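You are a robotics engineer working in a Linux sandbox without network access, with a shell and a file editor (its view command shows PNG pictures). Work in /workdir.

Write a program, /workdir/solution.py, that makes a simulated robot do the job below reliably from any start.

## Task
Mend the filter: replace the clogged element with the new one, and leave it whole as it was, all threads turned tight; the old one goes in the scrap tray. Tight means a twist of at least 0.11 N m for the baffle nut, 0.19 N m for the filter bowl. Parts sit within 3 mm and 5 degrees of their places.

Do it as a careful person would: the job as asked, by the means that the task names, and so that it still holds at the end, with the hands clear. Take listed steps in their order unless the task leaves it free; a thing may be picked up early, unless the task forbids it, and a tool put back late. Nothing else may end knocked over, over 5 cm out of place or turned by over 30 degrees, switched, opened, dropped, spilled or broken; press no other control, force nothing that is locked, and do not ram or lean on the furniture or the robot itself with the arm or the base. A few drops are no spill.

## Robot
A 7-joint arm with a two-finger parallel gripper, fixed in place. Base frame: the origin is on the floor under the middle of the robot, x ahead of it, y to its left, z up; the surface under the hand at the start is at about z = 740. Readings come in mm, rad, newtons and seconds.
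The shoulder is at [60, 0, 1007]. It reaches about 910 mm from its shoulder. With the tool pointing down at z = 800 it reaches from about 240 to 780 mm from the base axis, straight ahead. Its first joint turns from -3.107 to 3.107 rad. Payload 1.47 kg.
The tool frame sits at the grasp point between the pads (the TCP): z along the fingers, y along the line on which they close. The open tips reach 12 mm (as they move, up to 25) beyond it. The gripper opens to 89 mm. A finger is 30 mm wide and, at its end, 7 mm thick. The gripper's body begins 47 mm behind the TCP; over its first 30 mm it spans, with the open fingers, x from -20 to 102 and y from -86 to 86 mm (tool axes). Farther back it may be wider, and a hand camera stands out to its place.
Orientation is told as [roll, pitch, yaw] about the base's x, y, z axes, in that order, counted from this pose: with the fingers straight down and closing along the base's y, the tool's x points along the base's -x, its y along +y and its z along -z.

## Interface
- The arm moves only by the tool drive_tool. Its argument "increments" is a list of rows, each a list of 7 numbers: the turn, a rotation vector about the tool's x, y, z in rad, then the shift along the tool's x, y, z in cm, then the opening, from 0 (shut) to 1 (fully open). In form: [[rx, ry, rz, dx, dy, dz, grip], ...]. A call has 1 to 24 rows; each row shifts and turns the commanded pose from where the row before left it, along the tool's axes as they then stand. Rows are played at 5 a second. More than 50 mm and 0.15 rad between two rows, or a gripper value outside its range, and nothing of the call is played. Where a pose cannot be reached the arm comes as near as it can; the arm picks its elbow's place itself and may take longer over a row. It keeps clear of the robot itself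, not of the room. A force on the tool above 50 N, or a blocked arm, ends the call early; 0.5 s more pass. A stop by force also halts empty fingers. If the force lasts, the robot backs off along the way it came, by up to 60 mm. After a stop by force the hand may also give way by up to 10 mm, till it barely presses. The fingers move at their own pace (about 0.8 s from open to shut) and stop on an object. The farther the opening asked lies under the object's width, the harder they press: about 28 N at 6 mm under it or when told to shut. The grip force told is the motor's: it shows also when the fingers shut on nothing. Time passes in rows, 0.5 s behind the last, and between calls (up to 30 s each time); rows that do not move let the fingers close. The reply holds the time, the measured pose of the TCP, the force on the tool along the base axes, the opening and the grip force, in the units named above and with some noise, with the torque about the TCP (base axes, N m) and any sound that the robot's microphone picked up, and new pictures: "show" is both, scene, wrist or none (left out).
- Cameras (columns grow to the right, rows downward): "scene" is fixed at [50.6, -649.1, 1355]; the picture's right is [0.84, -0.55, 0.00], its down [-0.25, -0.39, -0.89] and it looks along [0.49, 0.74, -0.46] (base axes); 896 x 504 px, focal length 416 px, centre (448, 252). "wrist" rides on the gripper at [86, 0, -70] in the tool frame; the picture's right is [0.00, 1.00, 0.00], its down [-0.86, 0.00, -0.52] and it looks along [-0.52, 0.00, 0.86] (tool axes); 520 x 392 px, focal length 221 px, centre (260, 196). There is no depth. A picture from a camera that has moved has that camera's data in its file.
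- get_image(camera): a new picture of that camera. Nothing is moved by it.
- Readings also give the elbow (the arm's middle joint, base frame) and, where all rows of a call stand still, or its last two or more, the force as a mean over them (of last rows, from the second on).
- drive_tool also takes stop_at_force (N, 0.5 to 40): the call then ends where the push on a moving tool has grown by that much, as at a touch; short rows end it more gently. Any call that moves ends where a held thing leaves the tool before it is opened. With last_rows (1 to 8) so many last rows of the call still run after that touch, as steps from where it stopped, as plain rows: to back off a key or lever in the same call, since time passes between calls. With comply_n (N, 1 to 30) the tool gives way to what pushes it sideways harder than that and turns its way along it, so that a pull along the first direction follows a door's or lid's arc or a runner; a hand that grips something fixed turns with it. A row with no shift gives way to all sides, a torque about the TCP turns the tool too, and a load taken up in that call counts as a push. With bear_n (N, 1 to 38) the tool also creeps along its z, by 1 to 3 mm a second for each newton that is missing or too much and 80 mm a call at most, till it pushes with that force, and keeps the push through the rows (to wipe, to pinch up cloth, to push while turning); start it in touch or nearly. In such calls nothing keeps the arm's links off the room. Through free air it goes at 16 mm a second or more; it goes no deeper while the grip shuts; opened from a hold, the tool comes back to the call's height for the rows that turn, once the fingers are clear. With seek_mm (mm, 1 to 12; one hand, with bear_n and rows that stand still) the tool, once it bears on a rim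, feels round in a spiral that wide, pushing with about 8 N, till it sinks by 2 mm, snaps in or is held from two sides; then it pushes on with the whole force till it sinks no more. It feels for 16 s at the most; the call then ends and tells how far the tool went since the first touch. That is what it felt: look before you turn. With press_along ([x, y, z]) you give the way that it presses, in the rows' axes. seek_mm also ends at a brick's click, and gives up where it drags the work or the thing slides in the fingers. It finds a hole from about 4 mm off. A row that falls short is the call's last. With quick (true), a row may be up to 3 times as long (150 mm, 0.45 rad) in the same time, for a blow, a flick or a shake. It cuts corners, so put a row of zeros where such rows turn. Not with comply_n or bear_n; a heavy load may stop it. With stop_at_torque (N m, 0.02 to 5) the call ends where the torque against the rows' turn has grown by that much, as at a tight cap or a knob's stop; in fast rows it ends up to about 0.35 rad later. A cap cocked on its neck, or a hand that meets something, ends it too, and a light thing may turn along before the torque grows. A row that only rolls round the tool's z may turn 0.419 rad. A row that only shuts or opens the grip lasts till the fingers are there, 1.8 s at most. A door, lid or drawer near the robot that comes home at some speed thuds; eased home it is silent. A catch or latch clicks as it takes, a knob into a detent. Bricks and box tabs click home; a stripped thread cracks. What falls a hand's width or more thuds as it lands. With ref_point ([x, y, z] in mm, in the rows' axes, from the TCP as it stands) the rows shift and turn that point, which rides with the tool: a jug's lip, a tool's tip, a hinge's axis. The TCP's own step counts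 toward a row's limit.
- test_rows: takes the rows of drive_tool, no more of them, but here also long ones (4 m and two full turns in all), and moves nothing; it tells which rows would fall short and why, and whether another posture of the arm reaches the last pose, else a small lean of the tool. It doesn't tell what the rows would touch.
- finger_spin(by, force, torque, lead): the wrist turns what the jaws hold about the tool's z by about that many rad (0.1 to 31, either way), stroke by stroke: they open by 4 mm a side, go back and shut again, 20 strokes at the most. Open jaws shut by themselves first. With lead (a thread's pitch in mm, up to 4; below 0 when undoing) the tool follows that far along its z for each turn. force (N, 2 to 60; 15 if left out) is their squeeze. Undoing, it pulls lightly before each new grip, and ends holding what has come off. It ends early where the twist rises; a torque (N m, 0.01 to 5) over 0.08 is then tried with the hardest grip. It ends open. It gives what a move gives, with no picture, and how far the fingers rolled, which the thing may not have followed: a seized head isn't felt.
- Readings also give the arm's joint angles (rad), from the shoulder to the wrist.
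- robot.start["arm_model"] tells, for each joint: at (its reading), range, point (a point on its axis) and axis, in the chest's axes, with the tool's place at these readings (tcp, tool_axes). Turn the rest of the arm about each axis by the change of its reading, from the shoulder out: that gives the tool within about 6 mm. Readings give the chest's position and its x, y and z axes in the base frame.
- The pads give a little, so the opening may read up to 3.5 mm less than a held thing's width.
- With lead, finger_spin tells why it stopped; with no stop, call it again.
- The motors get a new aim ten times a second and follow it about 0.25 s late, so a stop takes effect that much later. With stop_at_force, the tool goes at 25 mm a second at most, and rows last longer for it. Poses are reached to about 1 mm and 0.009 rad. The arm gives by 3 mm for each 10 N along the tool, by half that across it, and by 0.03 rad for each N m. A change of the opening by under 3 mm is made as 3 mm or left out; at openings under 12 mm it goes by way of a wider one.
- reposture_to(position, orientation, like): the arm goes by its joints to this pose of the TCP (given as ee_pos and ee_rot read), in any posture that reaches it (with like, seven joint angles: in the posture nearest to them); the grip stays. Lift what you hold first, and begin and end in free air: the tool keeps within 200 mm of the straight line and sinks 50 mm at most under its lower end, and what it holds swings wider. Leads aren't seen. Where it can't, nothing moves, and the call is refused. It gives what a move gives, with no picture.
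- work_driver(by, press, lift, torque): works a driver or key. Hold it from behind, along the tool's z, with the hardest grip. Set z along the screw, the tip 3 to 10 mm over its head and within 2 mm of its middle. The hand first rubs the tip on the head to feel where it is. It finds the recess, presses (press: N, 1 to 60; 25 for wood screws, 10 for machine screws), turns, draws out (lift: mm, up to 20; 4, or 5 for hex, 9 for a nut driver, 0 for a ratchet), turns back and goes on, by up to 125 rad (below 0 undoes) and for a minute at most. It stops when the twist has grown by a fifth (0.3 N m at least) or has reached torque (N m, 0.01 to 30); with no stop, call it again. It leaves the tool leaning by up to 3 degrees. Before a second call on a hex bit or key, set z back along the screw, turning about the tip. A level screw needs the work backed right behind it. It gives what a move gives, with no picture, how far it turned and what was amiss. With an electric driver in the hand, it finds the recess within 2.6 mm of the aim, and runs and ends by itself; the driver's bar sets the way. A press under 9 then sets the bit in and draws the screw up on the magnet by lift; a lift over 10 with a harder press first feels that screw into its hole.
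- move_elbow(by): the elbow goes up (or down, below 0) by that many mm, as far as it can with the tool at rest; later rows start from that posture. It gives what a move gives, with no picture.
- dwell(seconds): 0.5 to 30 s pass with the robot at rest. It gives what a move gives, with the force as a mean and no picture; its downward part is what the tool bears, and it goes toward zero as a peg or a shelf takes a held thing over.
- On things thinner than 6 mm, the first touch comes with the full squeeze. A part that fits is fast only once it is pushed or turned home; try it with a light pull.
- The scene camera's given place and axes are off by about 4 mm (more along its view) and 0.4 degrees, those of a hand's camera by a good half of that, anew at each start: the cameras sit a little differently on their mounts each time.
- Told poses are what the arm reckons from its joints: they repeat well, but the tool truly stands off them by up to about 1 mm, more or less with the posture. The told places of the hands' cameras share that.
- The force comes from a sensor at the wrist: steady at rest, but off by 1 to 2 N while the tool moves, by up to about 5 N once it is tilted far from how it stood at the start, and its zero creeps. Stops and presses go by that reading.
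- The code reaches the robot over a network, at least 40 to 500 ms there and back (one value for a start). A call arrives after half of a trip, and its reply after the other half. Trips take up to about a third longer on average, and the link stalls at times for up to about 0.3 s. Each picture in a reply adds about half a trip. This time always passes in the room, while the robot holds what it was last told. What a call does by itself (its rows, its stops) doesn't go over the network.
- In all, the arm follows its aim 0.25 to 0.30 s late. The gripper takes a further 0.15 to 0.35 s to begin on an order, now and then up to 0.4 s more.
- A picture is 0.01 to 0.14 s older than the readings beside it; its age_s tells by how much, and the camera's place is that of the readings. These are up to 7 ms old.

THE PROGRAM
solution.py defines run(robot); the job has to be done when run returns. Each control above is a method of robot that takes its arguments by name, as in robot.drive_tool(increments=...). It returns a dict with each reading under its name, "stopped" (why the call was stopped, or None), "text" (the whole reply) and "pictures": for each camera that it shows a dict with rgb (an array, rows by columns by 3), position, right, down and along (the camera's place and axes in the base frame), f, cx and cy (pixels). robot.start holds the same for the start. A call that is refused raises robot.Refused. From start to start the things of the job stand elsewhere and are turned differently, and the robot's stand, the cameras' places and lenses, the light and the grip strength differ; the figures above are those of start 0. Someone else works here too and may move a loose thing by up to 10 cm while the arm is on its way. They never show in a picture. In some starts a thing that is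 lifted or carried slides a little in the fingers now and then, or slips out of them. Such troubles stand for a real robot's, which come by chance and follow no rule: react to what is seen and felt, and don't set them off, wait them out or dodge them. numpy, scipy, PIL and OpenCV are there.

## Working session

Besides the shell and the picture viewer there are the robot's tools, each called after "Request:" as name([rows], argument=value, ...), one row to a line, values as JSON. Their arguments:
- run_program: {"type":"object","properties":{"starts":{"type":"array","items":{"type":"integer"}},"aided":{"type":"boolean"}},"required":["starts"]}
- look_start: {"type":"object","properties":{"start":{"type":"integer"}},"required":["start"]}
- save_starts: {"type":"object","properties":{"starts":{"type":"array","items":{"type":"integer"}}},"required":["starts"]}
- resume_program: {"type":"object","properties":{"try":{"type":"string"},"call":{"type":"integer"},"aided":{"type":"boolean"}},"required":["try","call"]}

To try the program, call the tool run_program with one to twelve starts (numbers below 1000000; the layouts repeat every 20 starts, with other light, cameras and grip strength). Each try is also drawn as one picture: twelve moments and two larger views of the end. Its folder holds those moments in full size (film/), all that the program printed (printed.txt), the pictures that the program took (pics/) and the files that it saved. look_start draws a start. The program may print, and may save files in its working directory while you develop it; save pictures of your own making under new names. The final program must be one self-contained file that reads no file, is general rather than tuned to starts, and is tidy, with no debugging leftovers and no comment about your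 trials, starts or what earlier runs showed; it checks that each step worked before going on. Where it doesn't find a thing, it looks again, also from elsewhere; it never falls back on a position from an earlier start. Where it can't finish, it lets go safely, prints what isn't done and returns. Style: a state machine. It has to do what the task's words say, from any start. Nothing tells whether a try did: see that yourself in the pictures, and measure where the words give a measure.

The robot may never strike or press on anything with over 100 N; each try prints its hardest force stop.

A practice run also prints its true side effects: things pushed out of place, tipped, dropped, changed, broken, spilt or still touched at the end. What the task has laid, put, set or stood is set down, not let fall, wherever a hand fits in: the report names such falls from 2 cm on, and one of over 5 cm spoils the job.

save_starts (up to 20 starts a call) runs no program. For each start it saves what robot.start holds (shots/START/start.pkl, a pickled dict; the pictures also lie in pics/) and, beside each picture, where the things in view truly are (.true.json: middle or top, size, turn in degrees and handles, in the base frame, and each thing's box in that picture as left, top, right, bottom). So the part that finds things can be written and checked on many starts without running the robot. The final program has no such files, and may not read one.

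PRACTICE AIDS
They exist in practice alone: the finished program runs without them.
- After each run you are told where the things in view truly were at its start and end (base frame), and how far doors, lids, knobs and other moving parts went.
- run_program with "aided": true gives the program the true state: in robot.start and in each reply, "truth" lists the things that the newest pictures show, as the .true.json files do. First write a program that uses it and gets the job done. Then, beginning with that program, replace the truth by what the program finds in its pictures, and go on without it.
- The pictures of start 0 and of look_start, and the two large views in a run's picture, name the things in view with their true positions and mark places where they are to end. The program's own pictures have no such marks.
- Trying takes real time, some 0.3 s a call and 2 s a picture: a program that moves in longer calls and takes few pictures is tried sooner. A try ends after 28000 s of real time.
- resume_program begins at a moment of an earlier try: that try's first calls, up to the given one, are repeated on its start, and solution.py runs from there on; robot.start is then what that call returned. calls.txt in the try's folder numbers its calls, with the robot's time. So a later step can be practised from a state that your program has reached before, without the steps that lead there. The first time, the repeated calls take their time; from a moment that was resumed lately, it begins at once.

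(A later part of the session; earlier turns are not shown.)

```bash
cd /workdir && python dev/sm.py 030_start105 030_start107 | cut -c1-220; awk '/STATE (lift|set_down|bin|fit)/{a=1} /STATE (find|tighten|start)/{a=0} a{print}' runs/030_start107/trace.txt | grep -v -e saved -e seek -e " test every" | sed -e "s/{'stop_at_force': /g/; s/stopped=stopped in row/STOP/; s/ j\[.*\]//" | cut -c1-130 | head -50
```

```text
===== 030_start105
 | survey CAL True [598.9 249.6 838. ] [600.3 250.2 742.6] [-0.1 0.4 -0.3] err [0.3 0.2 2.6] tilt 0 | map_bench .56 MAP top 740.4 shift [-0.1  0.4  1.9] tray [594.5
find:filter@89 .43 .41 .42 C.42(600,250,838) err [0.3 0.1 0.1] | unscrew S-12.584 S-3.142"off" | lift | sd !!SLIP R
find:filter@214 .55 .45 .49 C.49(619,139,790) err [ 0.7 -0.3 0.4] | pu G0/o70 | lift | sd
find:filter@253 .49 .49 .49 C.49(632,101,790) err [ 0.1 -0.3 0.4]
find:baffle@262 .82 .95 .79 C.79(600,250,847) err [0. 0.1 0.6] | unscrew S-15.708 S-12.566 S-12.566"off" | lift | sd
find:baffle@495 .92 1.05 .95 C.95(475,341,749) err [-0.3 0.8 0.9]
find:clogged@506 .59 .66 .57 C.57(600,250,820) err [0.3 0.1 0.7] | pu G0/o47 | lift | bin
find:clogged@546 .66 .72 .47 C.73(594,452,764)[0.0, 0.02, 1.0] err [-0.2 0.4 1.1]
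find:new@560 .64 .71 .66 C.66(525,111,759) err [0.3 0.4 0.4] | pu G0/o47 | lift | fit L22.4 f58.7 err [-0.2 -0.5 1.1] L22.4 f0.3 err [-0.7 0. 0.7]
find:new@600 .67 .78 .70 C.7(601,250,820) err [0.9 0.2 1.3]
find:baffle@609 .96 1.05 .97 C.97(475,341,749) err [-0. 0.6 0.9] | pu G0/o45 | lift | fit L21.7 f22.3 err [-0.1 -0.3 1.2] L21.7 f7.4 err [0.2 0.1 2.3] | start_thread | tighten S16.406 S15.708 S1.082"twist"
find:baffle@823 .87 .88 .74 C.74(600,250,846) err [-0.2 0.1 0.4]
find:filter@833 .50 .51 .50 C.5(632,101,790) err [-0. -0. 0.4] | pu G0/o70 | lift | fit L33.5 f81.2 err [-0.2 0.1 0.6] L33.5 f5.2 err [0.3 0.1 1.6] | start_thread | tighten S7.871"twist"
find:filter@949 .43 .47 .44 C1.0(600,252,837)[0.0, -0.06, 1.0] err [ 0. 2.4 -0.9] | unscrew S-12.584 S-3.142"off" | lift | fit L33.5 f81. err [ 0.8 -0.3 1.4] L33.5 f5.1 err [0.2 0. 1.5] | start_thread | tighten S7.871"tw
find:filter@1146 .42 .42 .41 C1.01(600,252,837)[0.0, -0.06, 1.0] err [-0.2 2. -1.2] | unscrew S-12.584 S-3.142"off" | lift | fit L32.5 f82.5 err [-0.2 0.6 1.9] L32.5 f6. err [-0.3 0.5 2.4] | start_thread | tighten S7.871
find:filter@1341 .38 .42 .39 C.45(600,251,838)[-0.01, -0.03, 1.0] err [0.5 0.8 0.1]
find:clogged@1352 .65 .69 .46 C.68(593,453,764)[0.01, 0.01, 1.0] err [-0.7 0.6 0.9]
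END t=1374 cpu 74
===== 030_start107
 | survey CAL True [645.5 251.3 838. ] [650. 249.7 734.3] [ 2.8 0.6 -0.4] err [ 0. -0.3 -5.7] tilt 0 | map_bench .61 MAP top 740.0 shift [ 2.8  0.6 -6. ] tray [646.1
find:filter@77 .47 .56 .49 C.49(650,250,838) err [ 0. -0.2 -0.3] | unscrew S-12.409 S-3.142"off" | lift | sd !!SLIP R
find:filter@200 .59 .52 .53 C.53(646,110,790) err [-0.3 -0.7 -0. ]
find:baffle@210 .81 .86 .74 C.74(650,250,846) err [-0.2 -0.5 0.1] | unscrew S-15.708 S-12.392 S-12.566"off" | lift | sd
find:baffle@440 1.02 1.05 1.02 C1.02(510,221,748) err [ 0.2 -0.4 0.5]
find:clogged@451 .61 .41 .56 C.56(650,250,819) err [-0.3 -0.5 -0.4] | pu G0/o47 | lift | bin
find:clogged@488 .73 .74 .57 C.73(646,451,763)[0.01, 0.01, 1.0] err [-0.7 -1.1 0.1]
find:new@500 .75 .72 .74 C.74(494,326,759) err [ 0.1 -0.5 -0. ] | pu G0/o47 | lift | fit L23.4 f60.9 err [-0.5 -0.7 0.9] L23.4 f0.4 err [-0.3 -1.6 0.4]
find:new@536 .58 .19 .18 .68 .62 C.62(650,251,821) err [0.4 0.7 1.6]
find:baffle@554 1.01 1.14 1.04 C1.04(510,220,748) err [ 0. -0.7 0.5] | pu G0/o45 | lift | fit L21.7 f23.5 err [-0.1 -0.4 1. ] L22.2 f6.3 err [ 0.2 -0.9 0.8] | start_thread | tighten S16.406 S15.708 S1.1"twist"
find:baffle@760 .85 .88 .73 C.73(650,249,846) err [-0.5 -0.6 0.2]
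find:filter@769 .57 .57 .55 C.55(645,110,790) err [-0.9 -0.8 -0. ] | pu G0/o70 | lift | fit L33.8 f80.4 err [ 0.8 -0.6 0.4] L33.3 f5.2 err [ 0.8 -1.2 1.2] | start_thread | tighten S7.871"twist"
find:filter@881 .44 .58 .49 C.49(650,249,837) err [-0.5 -0.6 -0.8]
find:clogged@890 .71 .81 .63 C.75(646,451,762)[0.01, 0.0, 1.0] err [-0.5 -0.8 -0.5]
END t=910 cpu 47
STATE lift:filter bowl set aside t=183 cpu 12
   #49 drive7g10} t=186 p[648.5, 250.1, 947.7] r[0.0, -0.0, 0.23] F[0.3, 0.4, -0.9] w50.0
STATE set_down:filter bowl set aside t=186 cpu 12
   #51 drive23 t=192 p[651.1, 94.8, 859.6] r[0.0, -0.0, -0.56] F[0.6, 0.4, 0.3] w34.5 STOP 23: the held thing left the tool; the c
TROUBLE it slipped out of the fingers
STATE recover:filter bowl set aside t=192 cpu 13
   #52 dwell{'seconds': 3} t=195 p[651.1, 94.9, 860.2] r[0.0, -0.0, -0.56] F[0.6, 0.4, 1.5] w10.0
   #53 drive1 t=197 p[650.6, 94.6, 859.2] r[0.0, -0.0, -0.56] F[0.1, 0.2, 0.1] w66.8
   #54 drive7g15} t=200 p[650.8, 94.9, 920.0] r[0.0, -0.0, -0.56] F[0.3, 0.2, -0.2] w66.8
STATE lift:baffle nut set aside t=426 cpu 20
   #72 drive2g10} t=427 p[649.4, 249.7, 891.0] r[-0.01, -0.0, 0.22] F[0.5, 0.3, -0.5] w25.2
STATE set_down:baffle nut set aside t=427 cpu 20
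   #74 drive22 t=433 p[510.0, 220.0, 805.9] r[-0.0, 0.0, -0.05] F[0.5, 0.3, -0.8] w25.2
   #75 drive5g5.0} t=434 p[510.1, 219.9, 782.7] r[-0.0, 0.0, -0.05] F[0.6, 0.2, -0.1] w25.2
   #76 drive15g5.0} t=437 p[509.6, 220.4, 771.2] r[-0.0, 0.0, -0.05] F[0.7, 0.3, 0.1] w25.2 STOP 10: the force on the tool changed
   #77 drive1 t=438 p[510.5, 220.2, 771.0] r[-0.0, 0.0, -0.05] F[0.2, 0.3, -0.3] w41.5
   #78 drive4 t=440 p[510.3, 219.7, 805.2] r[-0.0, -0.0, -0.05] F[0.0, 0.2, -0.2] w41.5
STATE lift:clogged element put in the scrap tray t=468 cpu 24
   #93 drive7g10} t=472 p[649.1, 249.5, 903.4] r[0.0, 0.01, -2.74] F[0.5, 0.0, -0.5] w27.5
STATE bin:clogged element put in the scrap tray t=472 cpu 24
   #94 drive24 t=477 p[644.4, 447.9, 815.3] r[-0.07, 0.08, -3.14] F[0.4, 0.3, -0.2] w27.5
   #95 drive1 t=478 p[643.2, 448.1, 817.3] r[-0.06, 0.09, 3.14] F[0.7, 0.1, -0.9] w27.5
   #96 drive2{'show': 'wrist'} t=479 p[643.1, 448.3, 817.4] r[-0.06, 0.09, 3.14] F[0.4, 0.4, -1.0] w27.5
  tray (array([645.6, 449.7, 740. ]), array([123.5, 103.7])) [645.0, 450.0, 744.0]
   #97 drive4 t=481 p[643.1, 448.2, 817.4] r[-0.06, 0.09, 3.14] F[0.3, 0.2, -0.9] w27.5
   #98 drive5g5.0} t=482 p[644.1, 448.8, 794.0] r[-0.06, 0.09, 3.14] F[0.6, 0.2, -0.2] w27.5
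   #99 drive15g5.0} t=485 p[644.4, 449.1, 787.0] r[-0.06, 0.09, 3.14] F[0.5, 0.2, 0.7] w27.5 STOP 10: the force on the tool change
   #100 drive1 t=486 p[644.0, 448.1, 787.1] r[-0.06, 0.09, 3.14] F[0.4, 0.4, -0.3] w43.5
   #101 drive4 t=488 p[644.1, 448.5, 822.1] r[-0.06, 0.09, 3.14] F[0.5, 0.1, -0.7] w43.5
STATE lift:new element fitted t=517 cpu 26
   #118 drive2g10} t=518 p[493.3, 326.7, 796.5] r[-0.0, -0.01, -2.5] F[0.5, 0.2, -0.3] w27.5
STATE fit:new element fitted t=518 cpu 26
   #119 drive24 t=524 p[650.1, 249.8, 903.0] r[0.01, 0.0, -2.74] F[0.6, 0.4, -0.3] w27.5
   #120 drive2{'show': 'wrist'} t=525 p[650.1, 249.6, 903.3] r[0.0, 0.0, -2.74] F[0.4, 0.5, -0.2] w27.5
  LOAD [-0.6  0.  23.4] [-0.007, -0.0, -1.0] foot [-0.3 -0.4 60.9] err [-0.5 -0.7  0.9] tilt 0
   #121 drive17g5.0} t=529 p[649.6, 250.3, 852.0] r[0.0, -0.0, -2.74] F[0.7, 0.5, -0.4] w27.5
   #122 drive15g5.0} t=532 p[650.4, 249.6, 842.8] r[-0.0, -0.01, -2.74] F[0.1, -0.6, 0.1] w27.5 STOP 12: the force on the tool cha
   #123 drive2{'show': 'wrist'} t=533 p[650.5, 249.7, 842.8] r[0.0, -0.01, -2.74] F[-0.7, -1.7, 0.5] w27.5
  LOAD [-0.6  0.  23.4] [-0.007, -0.0, -1.0] foot [-0.4 -0.3  0.4] err [-0.3 -1.6  0.4] tilt 0
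   #124 drive1 t=534 p[651.1, 250.8, 842.7] r[0.0, -0.01, -2.74] F[0.5, 0.6, -0.2] w43.5
   #125 drive4 t=536 p[651.1, 250.8, 877.3] r[-0.0, -0.01, -2.74] F[0.6, 0.2, -0.5] w43.5
STATE lift:baffle nut fitted t=572 cpu 31
   #145 drive2g10} t=574 p[510.1, 220.0, 785.6] r[0.0, 0.01, -2.68] F[0.6, 0.8, -0.5] w25.2
STATE fit:baffle nut fitted t=574 cpu 31
   #146 drive24 t=579 p[621.9, 243.0, 891.8] r[0.0, 0.01, -0.97] F[0.6, 0.3, -0.8] w25.2
   #147 drive5 t=581 p[649.8, 248.6, 891.9] r[0.0, 0.01, -0.54] F[0.5, 0.2, -0.6] w25.2
   #148 drive2{'show': 'wrist'} t=582 p[649.9, 248.6, 891.7] r[0.0, 0.01, -0.54] F[0.7, 0.4, -0.8] w25.2
  LOAD [-0.2 -0.  21.7] [0.009, 0.0, -1.0] foot [-0.2 -1.  23.5] err [-0.1 -0.4  1. ] tilt 0
   #149 drive3g5.0} t=583 p[650.1, 249.6, 883.5] r[0.0, 0.01, -0.55] F[0.8, 0.6, -0.7] w25.2
   #150 drive16g5.0} t=586 p[650.2, 249.1, 875.0] r[0.0, 0.01, -0.55] F[0.1, 0.2, 0.1] w25.2 STOP 11: the force on the tool change
```

```bash
cd /workdir; cat mk.sh; wc -l src/*.py; cat src/a_head.py src/b_vision.py
```

```text
#!/bin/bash
cd /workdir; cat src/a_head.py src/b_vision.py src/c_arm.py src/d_bench.py src/e_job.py > final.py
if [ "$1" = final ]; then cp final.py solution.py; else cat final.py dev/wrap.py $@ > solution.py; fi
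python -c "import ast;ast.parse(open('solution.py').read())"; wc -l final.py
   67 src/a_head.py
  295 src/b_vision.py
  146 src/c_arm.py
  181 src/d_bench.py
  615 src/e_job.py
 1304 total
"""Mend the filter: bowl off, baffle nut off, element changed, nut and bowl turned tight again.

Lengths are in mm and angles in rad.  A pose is a 4 x 4 matrix in the base frame.
"""
from collections import namedtuple
from copy import copy
from functools import lru_cache
from itertools import product

import cv2
import numpy as np
from scipy.spatial.transform import Rotation

UP = np.array([0.0, 0.0, 1.0])
TOOL_DOWN = np.diag([-1.0, 1.0, -1.0])
SHOULDER = np.array([60.0, 0.0, 1007.0])
REACH = 880.0                                 # nothing farther from the base is looked for
NOMINAL_TOP = 740.0                           # the bench's height until it is measured
SURVEY_HEIGHT = 360.0                         # this and the next heights are over the bench
PLATE_HEIGHT = 6.0
HEAD_STEPS = ((48, 45), (36, 56), (8, 106))   # radius and height of the filter's ports, head and stud
TRAY_HEIGHT, TRAY_FLOOR = 30.0, 4.0


# ---------------------------------------------------------------- geometry

def unit(v):
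    return v / (np.linalg.norm(v, axis=-1, keepdims=True) + 1e-9)


def flat(v):
    return np.asarray(v, float) * [1, 1, 0]


def wrap(angle):
    return (angle + np.pi) % (2 * np.pi) - np.pi


def level(heading):
    """Level unit vector(s) with this heading."""
    heading = np.asarray(heading, float)
    return np.stack([np.cos(heading), np.sin(heading), 0 * heading], -1)


def turn(rotation_vector):
    return Rotation.from_rotvec(rotation_vector).as_matrix()


def lean_of(direction):
    """The level rotation vector that tips the vertical into this direction."""
    return unit(np.cross(UP, direction)) * np.arctan2(np.hypot(*direction[:2]), direction[2])


def pose_of(axes, position):
    pose = np.eye(4)
    pose[:3, :3], pose[:3, 3] = axes, position
    return pose


def carry_points(pose, points):
    return points @ pose[:3, :3].T + pose[:3, 3]


def grid(*ranges):
    return np.stack(np.meshgrid(*ranges, indexing="ij"), -1).reshape(-1, len(ranges))


# ---------------------------------------------------------------- the hand's shape

STROKE = 89.0


def finger_tip(width):
    """How far the finger tips reach beyond the TCP at this opening."""
    return np.sqrt(55 ** 2 - (width / 2 - 9) ** 2) - 30


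def jaw_blocks(width):
    """Corners of convex blocks round the fingers, their links and the palm, in the tool frame."""
    pad, tip = width / 2, finger_tip(width)
    finger = [(pad, tip), (pad + 7, tip), (pad + 11, tip - 20), (pad + 15, tip - 42), (pad, tip - 42)]
    link = [(pad + 2, tip - 42), (pad + 18, tip - 42), (min(pad + 50, 86), tip - 72), (62, -90), (14, -75)]
    blocks = [np.array([(x, side * y, z) for x in (-15, 15) for y, z in outline])
              for side in (-1, 1) for outline in (finger, link)]
    return blocks + [grid((-29, 29), (-54, 54), (-46, -70))]


@lru_cache
def hand_points(width):
    """A cloud that fills the jaws, the gripper's body, its camera and the wrist."""
    blocks = jaw_blocks(width) + [grid((-40, 40), (-54, 54), (-70, -150)), grid((-58, -28), (-20, 20), (-74, -122)),
                                  grid((30, 112), (-24, 24), (-60, -102)), grid((-40, 40), (-40, 40), (-150, -280))]
    return np.concatenate([(t * block[:, None] + (1 - t) * block)[np.triu_indices(len(block))]
                           for block in blocks for t in (0.25, 0.5, 0.75)])


# ---------------------------------------------------------------- pictures

def ramp(value, low, high):
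    return np.clip((value - low) / (high - low), 0, 1).astype(np.float32)


def blur(image, sigma):
    return cv2.GaussianBlur(image, (0, 0), sigma)


class View:
    """A picture with its camera, as maps of colours and of edge directions."""

    def __init__(self, picture, eye, hand):
        self.eye = eye
        self.axes = np.array([picture["right"], picture["down"], picture["along"]], float)
        self.focal = float(picture["f"])
        self.middle = np.array([picture["cx"], picture["cy"]], float) - 0.5
        rgb = np.asarray(picture["rgb"], np.float32)
        self.clear = np.ones(rgb.shape[:2], np.float32)
        for block in hand:
            cv2.fillConvexPoly(self.clear, cv2.convexHull(np.int32(np.round(self.project(block)))), 0)
        self.clear = cv2.erode(self.clear, np.ones((3, 3)))
        self.find_edges(rgb)
        self.find_colours(rgb)

    def find_edges(self, rgb):
        """Thin edges as vectors at twice their normal's angle, so that polarity drops out."""
        shade = blur(np.log(rgb + 25), 0.8)
        gx, gy = (cv2.Sobel(shade, cv2.CV_32F, *order, scale=1 / 8) for order in ((1, 0), (0, 1)))
        energy = (gx * gx + gy * gy).mean(2) + 1e-9
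        self.slope = np.sqrt(energy)
        crest = (self.slope / cv2.dilate(self.slope, np.ones((3, 3)))) ** 4
        strength = energy / (energy + 0.015 ** 2) * crest * self.clear
        field = np.dstack([(gx * gx - gy * gy).mean(2), (2 * gx * gy).mean(2)]) * (strength / energy)[..., None]
        self.edges = {sigma: np.hypot(sigma, 0.8) / 0.8 * blur(field, sigma) for sigma in (0.6, 1.2, 2.0, 3.2)}

    def find_colours(self, rgb):
        """How well each pixel fits each colour, with the bench top taken as plain grey."""
        rgb = blur(rgb, 0.6) + 6
        plain = (self.clear > 0) & (np.ptp(rgb, axis=2) < 0.25 * rgb.mean(2))
        plain &= (rgb.mean(2) > 80) & (rgb.mean(2) < 190)
        tone = rgb / (np.median(rgb[plain], axis=0) if plain.any() else 125)
        light = tone.mean(2)
        warm, yellow = np.log(tone[..., 0] / tone[..., 1]), np.log(tone[..., 1] / tone[..., 2])
        grey = ramp(np.hypot(warm, yellow), 0.3, 0.18)
        around = cv2.medianBlur(np.uint8(np.clip(light, 0.6, 2) * 100), 75) / np.float32(100)
        self.colours = {name: layer * self.clear for name, layer in {
            "blue": ramp(-yellow, 0.18, 0.36),
            "red": ramp(warm, 0.45, 0.7) * ramp(yellow / np.maximum(warm, 0.1), 0.3, 0.15),
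            "brown": ramp(warm, 0.12, 0.25) * ramp(warm, 0.65, 0.5) * ramp(yellow, 0.1, 0.22)
                     * ramp(yellow - 2 * warm, 0.1, -0.1),
            "brass": cv2.dilate(ramp(yellow, 0.25, 0.45) * ramp(warm, 0.6, 0.45), np.ones((3, 3))),
            "white": ramp(light / around, 1.0, 1.25) * grey,
            "black": ramp(light, 0.62, 0.45) * grey,
        }.items()}
        smooth = (grey > 0.5) & (light > 0.55) & (light < 1.5) & (self.slope < 0.022) & (self.clear > 0)
        _, regions = cv2.connectedComponents(cv2.erode(np.uint8(smooth), np.ones((3, 3))), connectivity=4)
        sizes = np.bincount(regions.ravel(), weights=((np.abs(light - 1) < 0.15) & (regions > 0)).ravel())
        self.bare = np.float32((regions == sizes.argmax()) & (regions > 0))

    def project(self, points):
        local = (points - self.eye) @ self.axes.T
        return self.middle + self.focal * local[..., :2] / np.maximum(local[..., 2:], 1.0)

    def ray(self, pixels):
        offset = (np.asarray(pixels, float) - self.middle) / self.focal
        return offset @ self.axes[:2] + self.axes[2]

    def on_level(self, pixels, height):
        """Where these pixels' rays meet a level plane."""
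        ray = self.ray(pixels)
        return self.eye + ray * (height - self.eye[2]) / np.minimum(ray[..., 2:], -1e-3)

    @staticmethod
    def read(layer, pixels):
        """A map's values at these pixels; zero outside the picture."""
        count = pixels.size // 2
        places = np.resize(np.clip(pixels, -9, 9000).astype(np.float32), (count // 512 + 1, 512, 2))
        values = cv2.remap(layer, places, None, cv2.INTER_LINEAR)
        return values.reshape(-1, *layer.shape[2:])[:count].reshape(pixels.shape[:-1] + layer.shape[2:])


# ---------------------------------------------------------------- turned parts in pictures

Fit = namedtuple("Fit", "centre axis score")
NO_FIT = Fit(None, None, 0.0)


def best_fit(fits):
    return max(fits, key=lambda fit: fit.score)


class Shape:
    """A solid of revolution that can be matched to pictures.

    profile: (radius, height) from the foot's inner rim round the outside to the top's inner rim.
    probes:  (colour, radius, height, weight) of spots beside the axis that have a colour or not.
    rests:   (tilt, height of the centre) of the ways in which it can rest on a level top.
    """

    def __init__(self, profile, probes, rests):
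        profile = np.array(profile, float)
        self.radius, self.height = profile.max(0)
        self.lever = max(self.radius, self.height / 2)
        self.profile = profile - [0, self.height / 2]
        self.probes = [(colour, radius, height - self.height / 2, weight)
                       for colour, radius, height, weight in probes]
        self.rests = rests
        steps = np.diff(self.profile, axis=0)
        normals = np.pad(unit(steps[:, ::-1] * [1, -1]), ((1, 1), (0, 0)), mode="edge")
        arcs, limbs = [], []
        for (r, z), before, after in zip(self.profile, normals, normals[1:]):
            convex = before[0] * after[1] - before[1] * after[0] > 0
            angles = np.linspace(0, 2 * np.pi, int(1.2 * r) + 9) if r > 0 else []
            arcs += [(r, z, a, b, *before, *after, convex) for a, b in zip(angles, angles[1:])]
        for corner, step, normal in zip(self.profile, steps, normals[1:]):
            marks = corner + np.linspace(0, 1, int(abs(step[1]) / 4 + 1.5))[:, None] * step
            limbs += [(*a, *b, normal[1] / normal[0], side) for a, b in zip(marks, marks[1:]) for side in (-1, 1)]
        self.arcs, self.limbs = np.array(arcs).T, np.array(limbs).T
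        self.discs = np.vstack([self.profile, (self.profile[1:] + self.profile[:-1])[steps[:, 1] > 8] / 2])

    def points(self, centre, axis):
        """A cloud on the part's surface."""
        first = unit(np.cross(axis, np.eye(3)[np.abs(axis).argmin()]))
        ring = level(np.arange(16) * np.pi / 8)[:, :2] @ [first, np.cross(axis, first)]
        radii, heights = np.vstack([self.discs, self.limbs[:2].T[::4]]).T
        return np.concatenate([centre + z * axis + r * ring for r, z in zip(radii, heights)])

    @staticmethod
    def facing(view, centres, axes):
        """For each pose, axes whose x points toward the camera, and the camera's x and z in them."""
        to_eye = view.eye - centres
        high = (to_eye * axes).sum(1, keepdims=True)
        toward = to_eye - high * axes + 1e-6
        far = np.linalg.norm(toward, axis=1, keepdims=True)
        return np.stack([toward / far, np.cross(axes, toward / far), axes], 1), far, high

    def outline(self, view, centres, axes):
        """Short pieces of the rims and flanks in the picture, and how well each is in sight."""
        basis, far, high = self.facing(view, centres, axes)
        r, z, a, b, r1, z1, r2, z2, convex = self.arcs
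        out, up = far * np.cos((a + b) / 2) - r, high - z
        first, second = r1 * out + z1 * up, r2 * out + z2 * up
        broadside = np.where(convex > 0, np.maximum(first, second), np.minimum(first, second))
        shown = ramp(broadside / np.hypot(far, high), 0.02, 0.3)
        arcs = np.stack([np.stack([r * np.cos(t), r * np.sin(t), z], -1) for t in (a, b)], 1)
        arcs[..., :2] *= (1 + (b - a) ** 2 / 8)[:, None, None]
        r1, z1, r2, z2, slope, side = self.limbs
        cos = np.clip((r1 - slope * (high - z1)) / far, -1, 1)
        sin = side * np.sqrt(1 - cos ** 2)
        limbs = np.stack([np.stack([r * cos, r * sin, z + 0 * cos], -1) for r, z in ((r1, z1), (r2, z2))], 2)
        pieces = np.concatenate([np.broadcast_to(arcs, (len(far),) + arcs.shape), limbs], 1)
        shown = np.concatenate([shown, np.abs(cos) < 1], 1)
        x, y, z = np.moveaxis(pieces.mean(2), -1, 0)
        for radius, height in self.discs[self.discs[:, 0] > 9]:
            t = (height - z) / (high - z + 1e-9)
            shown *= (t < 1e-4) | (np.hypot(x + t * (far - x), y * (1 - t)) > radius - 0.5)
        points = centres[:, None] + pieces.reshape(len(far), -1, 3) @ basis
        return view.project(points).reshape(len(far), -1, 2, 2), shown

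    def edge_match(self, view, centres, axes, slack):
        """How much of the outline lies within the slack of an edge, in units of the part's girth."""
        pieces, shown = self.outline(view, centres, axes)
        middles = pieces.mean(2)
        dx, dy = np.moveaxis(pieces[:, :, 1] - pieces[:, :, 0], -1, 0)
        length = np.hypot(dx, dy) + 1e-6
        scale = view.focal / np.maximum((centres - view.eye) @ view.axes[2], 50)
        field = view.read(view.edges[min(view.edges, key=lambda sigma: abs(sigma - slack * np.median(scale)))], middles)
        along = (field[..., 0] * (dy * dy - dx * dx) - field[..., 1] * 2 * dx * dy) / length
        gain = (along - 0.15 * length * view.read(view.clear, middles)) * shown
        return gain.sum(1) / (scale * (5 * self.radius + 1.5 * self.height))

    def colour_match(self, view, centres, axes):
        across = unit(np.cross(axes, view.eye - centres))
        return sum(weight / 2 * view.read(view.colours[colour],
                                          view.project(centres + height * axes + side * radius * across))
                   for colour, radius, height, weight in self.probes for side in (-1, 1))

    def match(self, views, centres, axes, slack=0.0):
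        return np.mean([self.edge_match(view, centres, axes, slack) for view in views], axis=0)

    def refine(self, views, centre, axis, shifts, turns=(), reach=2.0):
        """Climb to the best pose nearby, shifting along and turning about the given directions."""
        twists = np.array([(*s, 0, 0, 0) for s in shifts] + [(0, 0, 0, *(t / self.lever)) for t in turns])
        moves = grid(*[(0, -1, 1)] * len(twists)) @ twists
        for _ in range(40):
            centres = centre + reach * moves[:, :3]
            axes = unit(axis + reach * np.cross(moves[:, 3:], axis))
            scores = self.match(views, centres, axes, 0.8 * reach)
            best = scores.argmax()
            centre, axis = centres[best], axes[best]
            if best == 0:
                reach /= 2
            if reach < 0.1:
                break
        return Fit(centre, axis, scores[best])

    def refine_freely(self, views, centre, axis):
        side = unit(np.cross(axis, np.eye(3)[np.abs(axis).argmin()]))
        return self.refine(views, centre, axis, np.eye(3), [side, np.cross(axis, side)], reach=3.0)

    def weigh(self, views, fit):
        """The fit, marked down as far as its colours are wrong."""
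        colour = np.mean([self.colour_match(view, fit.centre[None], fit.axis[None])[0] for view in views])
        return fit._replace(score=fit.score * np.clip(2 * colour, 0, 1))

    def rank(self, views, centres, axes, slack):
        """The most promising of these poses, best first."""
        colour = np.mean([self.colour_match(view, centres, axes) for view in views], axis=0)
        keep = np.argsort(-colour)[:1500]
        edges = [self.match(views, centres[some], axes[some], slack) for some in np.split(keep, range(250, len(keep), 250))]
        keep = keep[np.argsort(-colour[keep] / 2 - np.concatenate(edges))]
        return centres[keep], axes[keep]

    def best_of(self, views, centres, axes, settle):
        """The best pose near any of these guesses; settle(centre, axis) refines one of them."""
        centres, axes = self.rank(views, centres, axes, 2.2)
        fits = []
        while len(fits) < 5 and len(centres):
            fits.append(self.weigh(views, settle(centres[0], axes[0])))
            others = (np.linalg.norm(centres - centres[0], axis=1) > 9) | (axes @ axes[0] < 0.9)
            centres, axes = centres[others], axes[others]
        return best_fit(fits)

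    def search_freely(self, views, centres):
        """The part in any pose near one of these points, by scattering guesses ever closer round the best."""
        scatter = np.random.default_rng(0).normal
        centres = np.repeat(centres, 50, 0)
        axes = unit(scatter(size=centres.shape))
        for spread in (5.0, 4.0, 3.0, 2.0):
            centres, axes = (np.repeat(best[:100], 30, 0) for best in self.rank(views, centres, axes, spread))
            centres = centres + scatter(size=centres.shape) * 0.6 * spread
            axes = unit(axes + scatter(size=axes.shape) * 0.6 * spread / self.lever)
        return self.best_of(views, centres, axes, lambda centre, axis: self.refine_freely(views, centre, axis))

    def search(self, views, places, rests=None):
        """The part at rest on one of these places."""
        fits = []
        for tilt, height in rests or self.rests:
            lying = np.sin(tilt) > 0.1
            axes = np.cos(tilt) * UP + np.sin(tilt) * level(np.arange(24 if lying else 1) * np.pi / 12)
            fits.append(self.best_of(
                views, np.repeat(places + height * UP, len(axes), 0), np.tile(axes, (len(places), 1)),
                lambda centre, axis: self.refine(views, centre, axis, np.eye(3)[:2], [UP] if lying else [])))
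        return best_fit(fits)


def tube(colour):
    return Shape(profile=[(8, 0), (14, 0), (14, 38), (8, 38)],
                 probes=[(colour, 10.5, 35, 0.6), (colour, 7, 19, 0.2), (colour, 10.5, 5, 0.2), (colour, 22, 25, -0.7)],
                 rests=[(0, 19), (np.pi / 2, 14)])


BOWL_SHAPE = Shape(
    profile=[(21, 0), (24, 0), (24, 10), (26, 10), (26, 21), (23.5, 21), (23.5, 73), (26, 73), (26, 85), (19, 91),
             (4.5, 91), (4.5, 100), (0, 100)],
    probes=[("black", 19, 82, 0.45), ("black", 9, 80, 0.2), ("black", 18, 13, 0.25), ("brass", 0, 99, 0.4),
            ("black", 34, 82, -0.5)],
    rests=[(0, 50), (1.58, 26)])
NUT_SHAPE = Shape(
    profile=[(3.3, 0), (18, 0), (18, 3), (13, 3), (13, 17), (3.3, 17)],
    probes=[("blue", 14, 2, 0.5), ("blue", 9, 14, 0.5), ("blue", 25, 5, -0.7)],
    rests=[(0, 8.5), (np.pi, 8.5), (1.92, 14.9)])
```

```bash
cd /workdir; cat src/c_arm.py src/d_bench.py
```

```text
# ---------------------------------------------------------------- the arm

class Trouble(Exception):
    """A step did not work; the job can go on from a fresh look."""


def rest_yaw(position):
    """The tool's yaw here with the last joint in the middle of its range."""
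    return np.arctan2(position[1], position[0] - SHOULDER[0]) + np.pi


def within_reach(axes, position):
    """This pose, leant outward about the TCP as far as it takes for the wrist to get there."""
    out = -level(rest_yaw(position))
    for _ in range(60):
        z = axes[:, 2]
        wrist = position - 247 * z - 76 * unit(out - (out @ z) * z)
        if np.linalg.norm(wrist - SHOULDER) < 638:
            break
        axes = turn(0.01 * np.cross(out, UP)) @ axes
    return pose_of(axes, position)


def tool_pose(position, roll=0.0, lean=(0.0, 0.0, 0.0)):
    """The tool pointing down, rolled from its rest yaw and then leant by a level rotation vector."""
    return within_reach(turn(lean) @ turn((rest_yaw(position) - roll) * UP) @ TOOL_DOWN, position)


def roll_and_lean(pose):
    lean = lean_of(-pose[:3, 2])
    upright = turn(-lean) @ pose[:3, :3] @ TOOL_DOWN
    return wrap(rest_yaw(pose[:3, 3]) - np.arctan2(upright[1, 0], upright[0, 0])), lean


def righted(axes, direction):
    """These axes, tipped so that a direction given in them points straight up."""
    return turn(-lean_of(axes @ direction)) @ axes


def shifted(pose, shift):
    return pose_of(pose[:3, :3], pose[:3, 3] + shift)


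def at_height(pose, height):
    return shifted(pose, (height - pose[2, 3]) * UP)


def step_between(start, end):
    """The turn and the shift from one pose to the next, in the first one's axes."""
    step = np.linalg.inv(start) @ end
    return Rotation.from_matrix(step[:3, :3]).as_rotvec(), step[:3, 3]


class Arm:
    """The robot's controls in terms of poses in the base frame."""

    def __init__(self, robot):
        self.robot = robot
        self.load_width = None
        self.note(robot.start)
        self.camera = carry_points(np.linalg.inv(self.pose), np.array(robot.start["pictures"]["wrist"]["position"]))
        self.aim, self.opening = self.pose, self.width

    def note(self, reply):
        self.pose = pose_of(Rotation.from_euler("xyz", reply["ee_rot"]).as_matrix() @ TOOL_DOWN, reply["ee_pos"])
        self.width, self.joints = reply["width"], reply["joint angles"]
        return reply.get("stopped") or ""

    def path(self, start, goal, step=40.0, swing=0.13):
        """Poses along the straight line to the goal; the roll stays within the last joint's range."""
        (roll, lean), (last_roll, last_lean) = roll_and_lean(start), roll_and_lean(goal)
        if abs(roll) > 2.2 and roll * self.joints[-1] < 0:
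            roll -= np.sign(roll) * 2 * np.pi
        if abs(last_roll) > 2.8 and abs(last_roll - roll) > 5.9:
            last_roll = roll + wrap(last_roll - roll)
        a, b = start[:3, 3], goal[:3, 3]

        def divided(count):
            return [tool_pose(a + t * (b - a), roll + t * (last_roll - roll), lean + t * (last_lean - lean))
                    for t in np.linspace(0, 1, count + 1)]

        marks = divided(10)
        angle = 10 * max(np.linalg.norm(step_between(*pair)[0]) for pair in zip(marks, marks[1:]))
        return divided(int(max(np.linalg.norm(b - a) / step, angle / swing)) + 1)[1:]

    def rows(self, poses):
        steps = [step_between(a, b) for a, b in zip([self.aim] + poses, poses)]
        return [[*map(float, swing), *map(float, shift / 10), min(float(self.opening) / STROKE, 1.0)]
                for swing, shift in steps]

    def drive(self, poses, **options):
        """Go through these poses.  True if a touch that was asked for ended the way early."""
        for first in range(0, len(poses), 24):
            batch = poses[first:first + 24]
            self.reply = self.robot.drive_tool(increments=self.rows(batch), **options)
            stopped = self.note(self.reply)
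            swing, shift = (np.linalg.norm(part) for part in step_between(batch[-1], self.pose))
            self.aim = self.pose if stopped or shift > 1.2 or swing > 0.015 else batch[-1]
            if self.load_width and ("left the tool" in stopped or self.width < self.load_width - 12):
                self.load_width = None
                raise Trouble("it slipped out of the fingers")
            if "asked" in stopped or "seek_mm" in options:
                return True
            if stopped or ((shift > 10 or swing > 0.1) and "bear_n" not in options):
                raise Trouble(stopped or "the arm fell short")
        return False

    def move(self, goal, step=40.0, guard=None):
        """Go straight to the goal.  True if the force grew by the guard on the way."""
        return self.drive(self.path(self.aim, goal, step), **({"stop_at_force": guard} if guard else {}))

    def reaches(self, *goals):
        poses = [self.aim]
        for goal in goals:
            poses += self.path(poses[-1], goal, step=150, swing=0.7)
        return len(poses) <= 25 and "fall short" not in self.robot.test_rows(increments=self.rows(poses[1:]))["text"]

    def set_jaws(self, opening):
        self.opening, self.load_width = opening, None
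        self.drive([self.aim])

    def spin(self, **options):
        """Turn what is between the jaws.  Why that stopped, and how far the fingers rolled."""
        self.load_width = None
        reply = self.robot.finger_spin(**options)
        stopped = self.note(reply)
        self.aim, self.opening = self.pose, 0.0 if "still held" in stopped else self.width
        return stopped, reply.get("fingers rolled") or 0.0

    def square_up(self, position):
        """Go to this place in free air with the elbow on top and the wrist unwound."""
        goal = tool_pose(position)
        rotation = Rotation.from_matrix(goal[:3, :3] @ TOOL_DOWN).as_euler("xyz")
        try:
            self.note(self.robot.reposture_to(position=position.tolist(), orientation=rotation.tolist(),
                                              like=[float(rest_yaw(position) - np.pi), 0.1, 0, 2.0, 0, 1.5, 0]))
            self.aim = self.pose
        except self.robot.Refused:
            self.move(goal)

    def look(self):
        self.drive([self.aim] * 2, show="wrist")
        return View(self.reply["pictures"]["wrist"], carry_points(self.pose, self.camera),
                    [carry_points(self.pose, block) for block in jaw_blocks(self.width)])


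# ---------------------------------------------------------------- the bench and what is on it

class Part:
    """A part of the filter, and where it was last seen.

    seat: height of its foot over the bench when it is in place; grip: of the TCP over its foot.
    width: where it is gripped standing; hold: from its centre to where it is gripped lying.
    pitch, thread, twist: its thread's pitch and length, and the torque that it is tightened to.
    placed: it was last set down by hand (and, on its thread, turned tight), and did not just fall.
    """

    def __init__(self, name, shape, seat, grip, width, hold, pitch=0.0, thread=0.0, twist=0.0):
        self.name, self.shape, self.seat, self.grip, self.width, self.hold = name, shape, seat, grip, width, hold
        self.pitch, self.thread, self.twist = pitch, thread, twist
        self.centre, self.axis, self.placed = None, UP, False

    def seen(self, centre, axis):
        either_way_up = not self.pitch
        self.centre, self.axis = centre, -axis if either_way_up and axis[2] < 0 else axis

    @property
    def foot(self):
        return self.centre - self.axis * self.shape.height / 2

    @property
    def upright(self):
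        return self.axis[2] > 0.97

    @property
    def grip_point(self):
        return self.foot + self.grip * self.axis


class Grip(namedtuple("Grip", "pose width up price")):
    """A way to take a part.  up: the direction that is to point up when it is set down; price: how poor it is."""

    def likeness(self, other):
        y, z = (self.pose[:3, 1:3] * other.pose[:3, 1:3]).sum(0)
        apart = np.linalg.norm(self.pose[:3, 3] - other.pose[:3, 3])
        return np.exp(-(apart / 10) ** 2 - 20 * (1 - abs(y)) - 30 * (1 - z))


def jaws_at(point, y, z, width, depth):
    """The pose that closes along y, with the finger tips this deep past a point."""
    return within_reach(np.column_stack([np.cross(y, z), y, z]), point - (finger_tip(width) - depth) * z)


def standing_grips(part):
    return [Grip(tool_pose(part.grip_point, roll), part.width, part.axis, 0) for roll in np.linspace(-2.6, 2.6, 21)]


def bearings(axis):
    """The level direction in which an axis points; all round if it points straight down."""
    return [unit(flat(axis))] if axis[2] > -0.95 else level(np.arange(16) * np.pi / 8)


def righting_grips(part, floor):
    """Grips across a fallen part by a leaning hand that can then stand it up, or lay it on its side if it is inverted."""
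    width = 2 * part.shape.radius
    for axis in [part.axis] if part.pitch or part.axis[2] > 0.3 else [part.axis, -part.axis]:
        point, tilt = part.centre + part.hold * axis, np.arccos(np.clip(axis[2], 0, 1))
        if axis[2] < -0.8:
            tilt = np.pi - part.shape.rests[-1][0]
        for end, (side, most_before, most_after) in product(bearings(axis), ((1, 0.55, 1.03), (-1, 1.03, 0.55))):
            for lean in min(tilt, most_before), max(tilt - most_after, 0):
                height = max(point[2], floor + 2 + 15 * (np.cos(lean) + np.sin(lean)))
                pose = jaws_at(flat(point) + height * UP, side * np.cross(end, UP),
                               -np.cos(lean) * UP - np.sin(lean) * end, width, 15)
                yield Grip(pose, width, np.cos(tilt) * UP + np.sin(tilt) * end, 0)


def shifting_grips(part):
    """Grips of a fallen part, across it or by its ends, that only serve to lay it down somewhere else."""
    axis, girth, length = part.axis, 2 * part.shape.radius, part.shape.height
    up = unit(UP - axis[2] * axis) if abs(axis[2]) < 0.8 else UP
    ways = [(np.cross(end, UP), -UP, girth, length * axis) for end in bearings(axis)]
    if length < STROKE - 20 and abs(axis[2]) < 0.5:
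        ways.append((axis, -up, length, girth * np.cross(axis, up)))
    for (y, z, width, span), side, offset, slant, depth in product(ways, (-1, 1), (0, -1, 1),
                                                                   (0, -0.25, 0.25, -0.5, 0.5), (12, 5)):
        about = turn(slant * axis)
        pose = jaws_at(part.centre + offset * span / 3, about @ y * side, about @ z, width, depth)
        yield Grip(pose, width, about @ up, 14 + 2 * abs(offset) + 10 * abs(slant) - depth / 2)


class Tray(namedtuple("Tray", "centre axes half")):
    """The scrap tray: its middle on the bench, the directions of its sides and half their lengths."""

    def beyond(self, points):
        """How far these points lie outside the rim; negative inside."""
        return (np.abs((points - self.centre) @ self.axes.T) - self.half).max(-1)


def find_tray(view, top):
    red = cv2.morphologyEx(np.uint8(view.colours["red"] > 0.5), cv2.MORPH_CLOSE, np.ones((7, 7)))
    outlines, _ = cv2.findContours(red, cv2.RETR_EXTERNAL, cv2.CHAIN_APPROX_SIMPLE)
    for outline in sorted(outlines, key=cv2.contourArea, reverse=True)[:3]:
        rim = view.on_level(outline[:, 0], top + TRAY_HEIGHT - 4)
        (x, y), size, degrees = cv2.minAreaRect(np.float32(rim[:, :2]))
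        if 88 < min(size) < 122 and 108 < max(size) < 142 and np.hypot(x, y) < REACH:
            return Tray(np.array([x, y, top]), level(np.radians([degrees, degrees + 90])), np.array(size) / 2)
    return None


class Bench:
    """Heights of the things round the filter, carved from pictures that show bare bench behind them."""

    CELL, SPAN, LEVELS = 5.0, 560.0, np.arange(0, 290, 10.0)

    def __init__(self, middle):
        self.middle, self.top = middle, middle[2]
        marks = np.arange(-self.SPAN, self.SPAN, self.CELL)
        self.cells = (middle + grid(marks, marks, [0.0])).reshape(len(marks), len(marks), 3)
        self.from_filter = np.linalg.norm(self.cells - middle, axis=2)
        self.sightings = np.zeros((len(self.LEVELS),) + self.from_filter.shape, np.int16)
        self.tracked = self.from_filter < 95
        self.refused = np.zeros_like(self.tracked)

    def raise_by(self, height):
        self.top += height
        self.middle, self.cells = self.middle + height * UP, self.cells + height * UP

    def index(self, points):
        cell = np.round((points[..., :2] - self.cells[0, 0, :2]) / self.CELL).astype(int)
        return tuple(np.moveaxis(np.clip(cell, 0, len(self.cells) - 1), -1, 0))

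    def near(self, point, distance):
        return np.linalg.norm(flat(self.cells - point), axis=2) < distance

    @property
    def carved(self):
        return self.sightings > 1

    def carve(self, view):
        unknown = ~self.carved[0]
        for sightings, height in zip(self.sightings, self.LEVELS):
            sightings[unknown] += view.read(view.bare, view.project(self.cells[unknown] + height * UP)) > 0.5

    def hull(self, places):
        mask = np.zeros(self.tracked.shape, np.uint8)
        return cv2.fillConvexPoly(mask, cv2.convexHull(np.int32(places[:, ::-1])), 1) > 0

    def room(self, taken):
        """How far each cell is from the nearest of these."""
        return cv2.distanceTransform(np.uint8(~taken), cv2.DIST_L2, 5) * self.CELL

    def gap(self):
        """The cells between the bench's front edge and the robot."""
        _, regions = cv2.connectedComponents(cv2.morphologyEx(np.uint8(self.carved[0]), cv2.MORPH_OPEN, np.ones((5, 5))))
        bare = np.argwhere(regions == np.bincount(regions[regions > 0]).argmax())
        gap = self.hull(np.vstack([bare, self.index(np.zeros(3))])) & ~self.hull(bare)
        return cv2.dilate(np.uint8(gap), np.ones((7, 7))) > 0

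    def heights(self, tray, parts, slope):
        """The top of whatever stands on each cell, grown a little sideways.  Unknown things rise by this slope."""
        heights = np.cumprod(~self.carved, axis=0).sum(0) * 10.0
        heights[self.gap() | self.tracked] = 0
        heights = np.minimum(heights, slope * self.room(heights == 0))
        heights[(self.from_filter < 95) & ~self.carved[0]] = PLATE_HEIGHT
        for radius, height in HEAD_STEPS:
            heights[self.from_filter < radius] = height
        if tray:
            beyond = tray.beyond(self.cells)
            heights = np.maximum(heights, np.select([beyond < -7, beyond < 0], [TRAY_FLOOR, TRAY_HEIGHT]))
        for part in parts:
            points = part.shape.points(part.centre, part.axis)
            np.maximum.at(heights, self.index(points), points[:, 2] - self.top)
        return self.top + cv2.dilate(heights, cv2.getStructuringElement(cv2.MORPH_CROSS, (3, 3)))

    def free_spot(self, heights, near):
        """A place on the bare bench close to this one, with room for the hand and well off the edge."""
        speckless = cv2.morphologyEx(np.uint8(self.carved[0]), cv2.MORPH_CLOSE, np.ones((3, 3))) > 0
        low = self.room(~speckless | self.refused | (heights > self.top + 12))
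        high = self.room(heights > self.top + 65)
        reach = np.linalg.norm(flat(self.cells - SHOULDER), axis=2)
        cost = (0.7 * np.linalg.norm(flat(self.cells - near), axis=2) + 40 * np.maximum(45 - low, 0)
                + 3 * np.maximum(85 - low, 0) + 6 * np.maximum(125 - high, 0)
                + 4 * np.maximum(np.abs(reach - 505) - 95, 0) + 1.1 * np.maximum(300 - self.room(self.gap()), 0))
        return self.cells.reshape(-1, 3)[cost.argmin()].copy()
```

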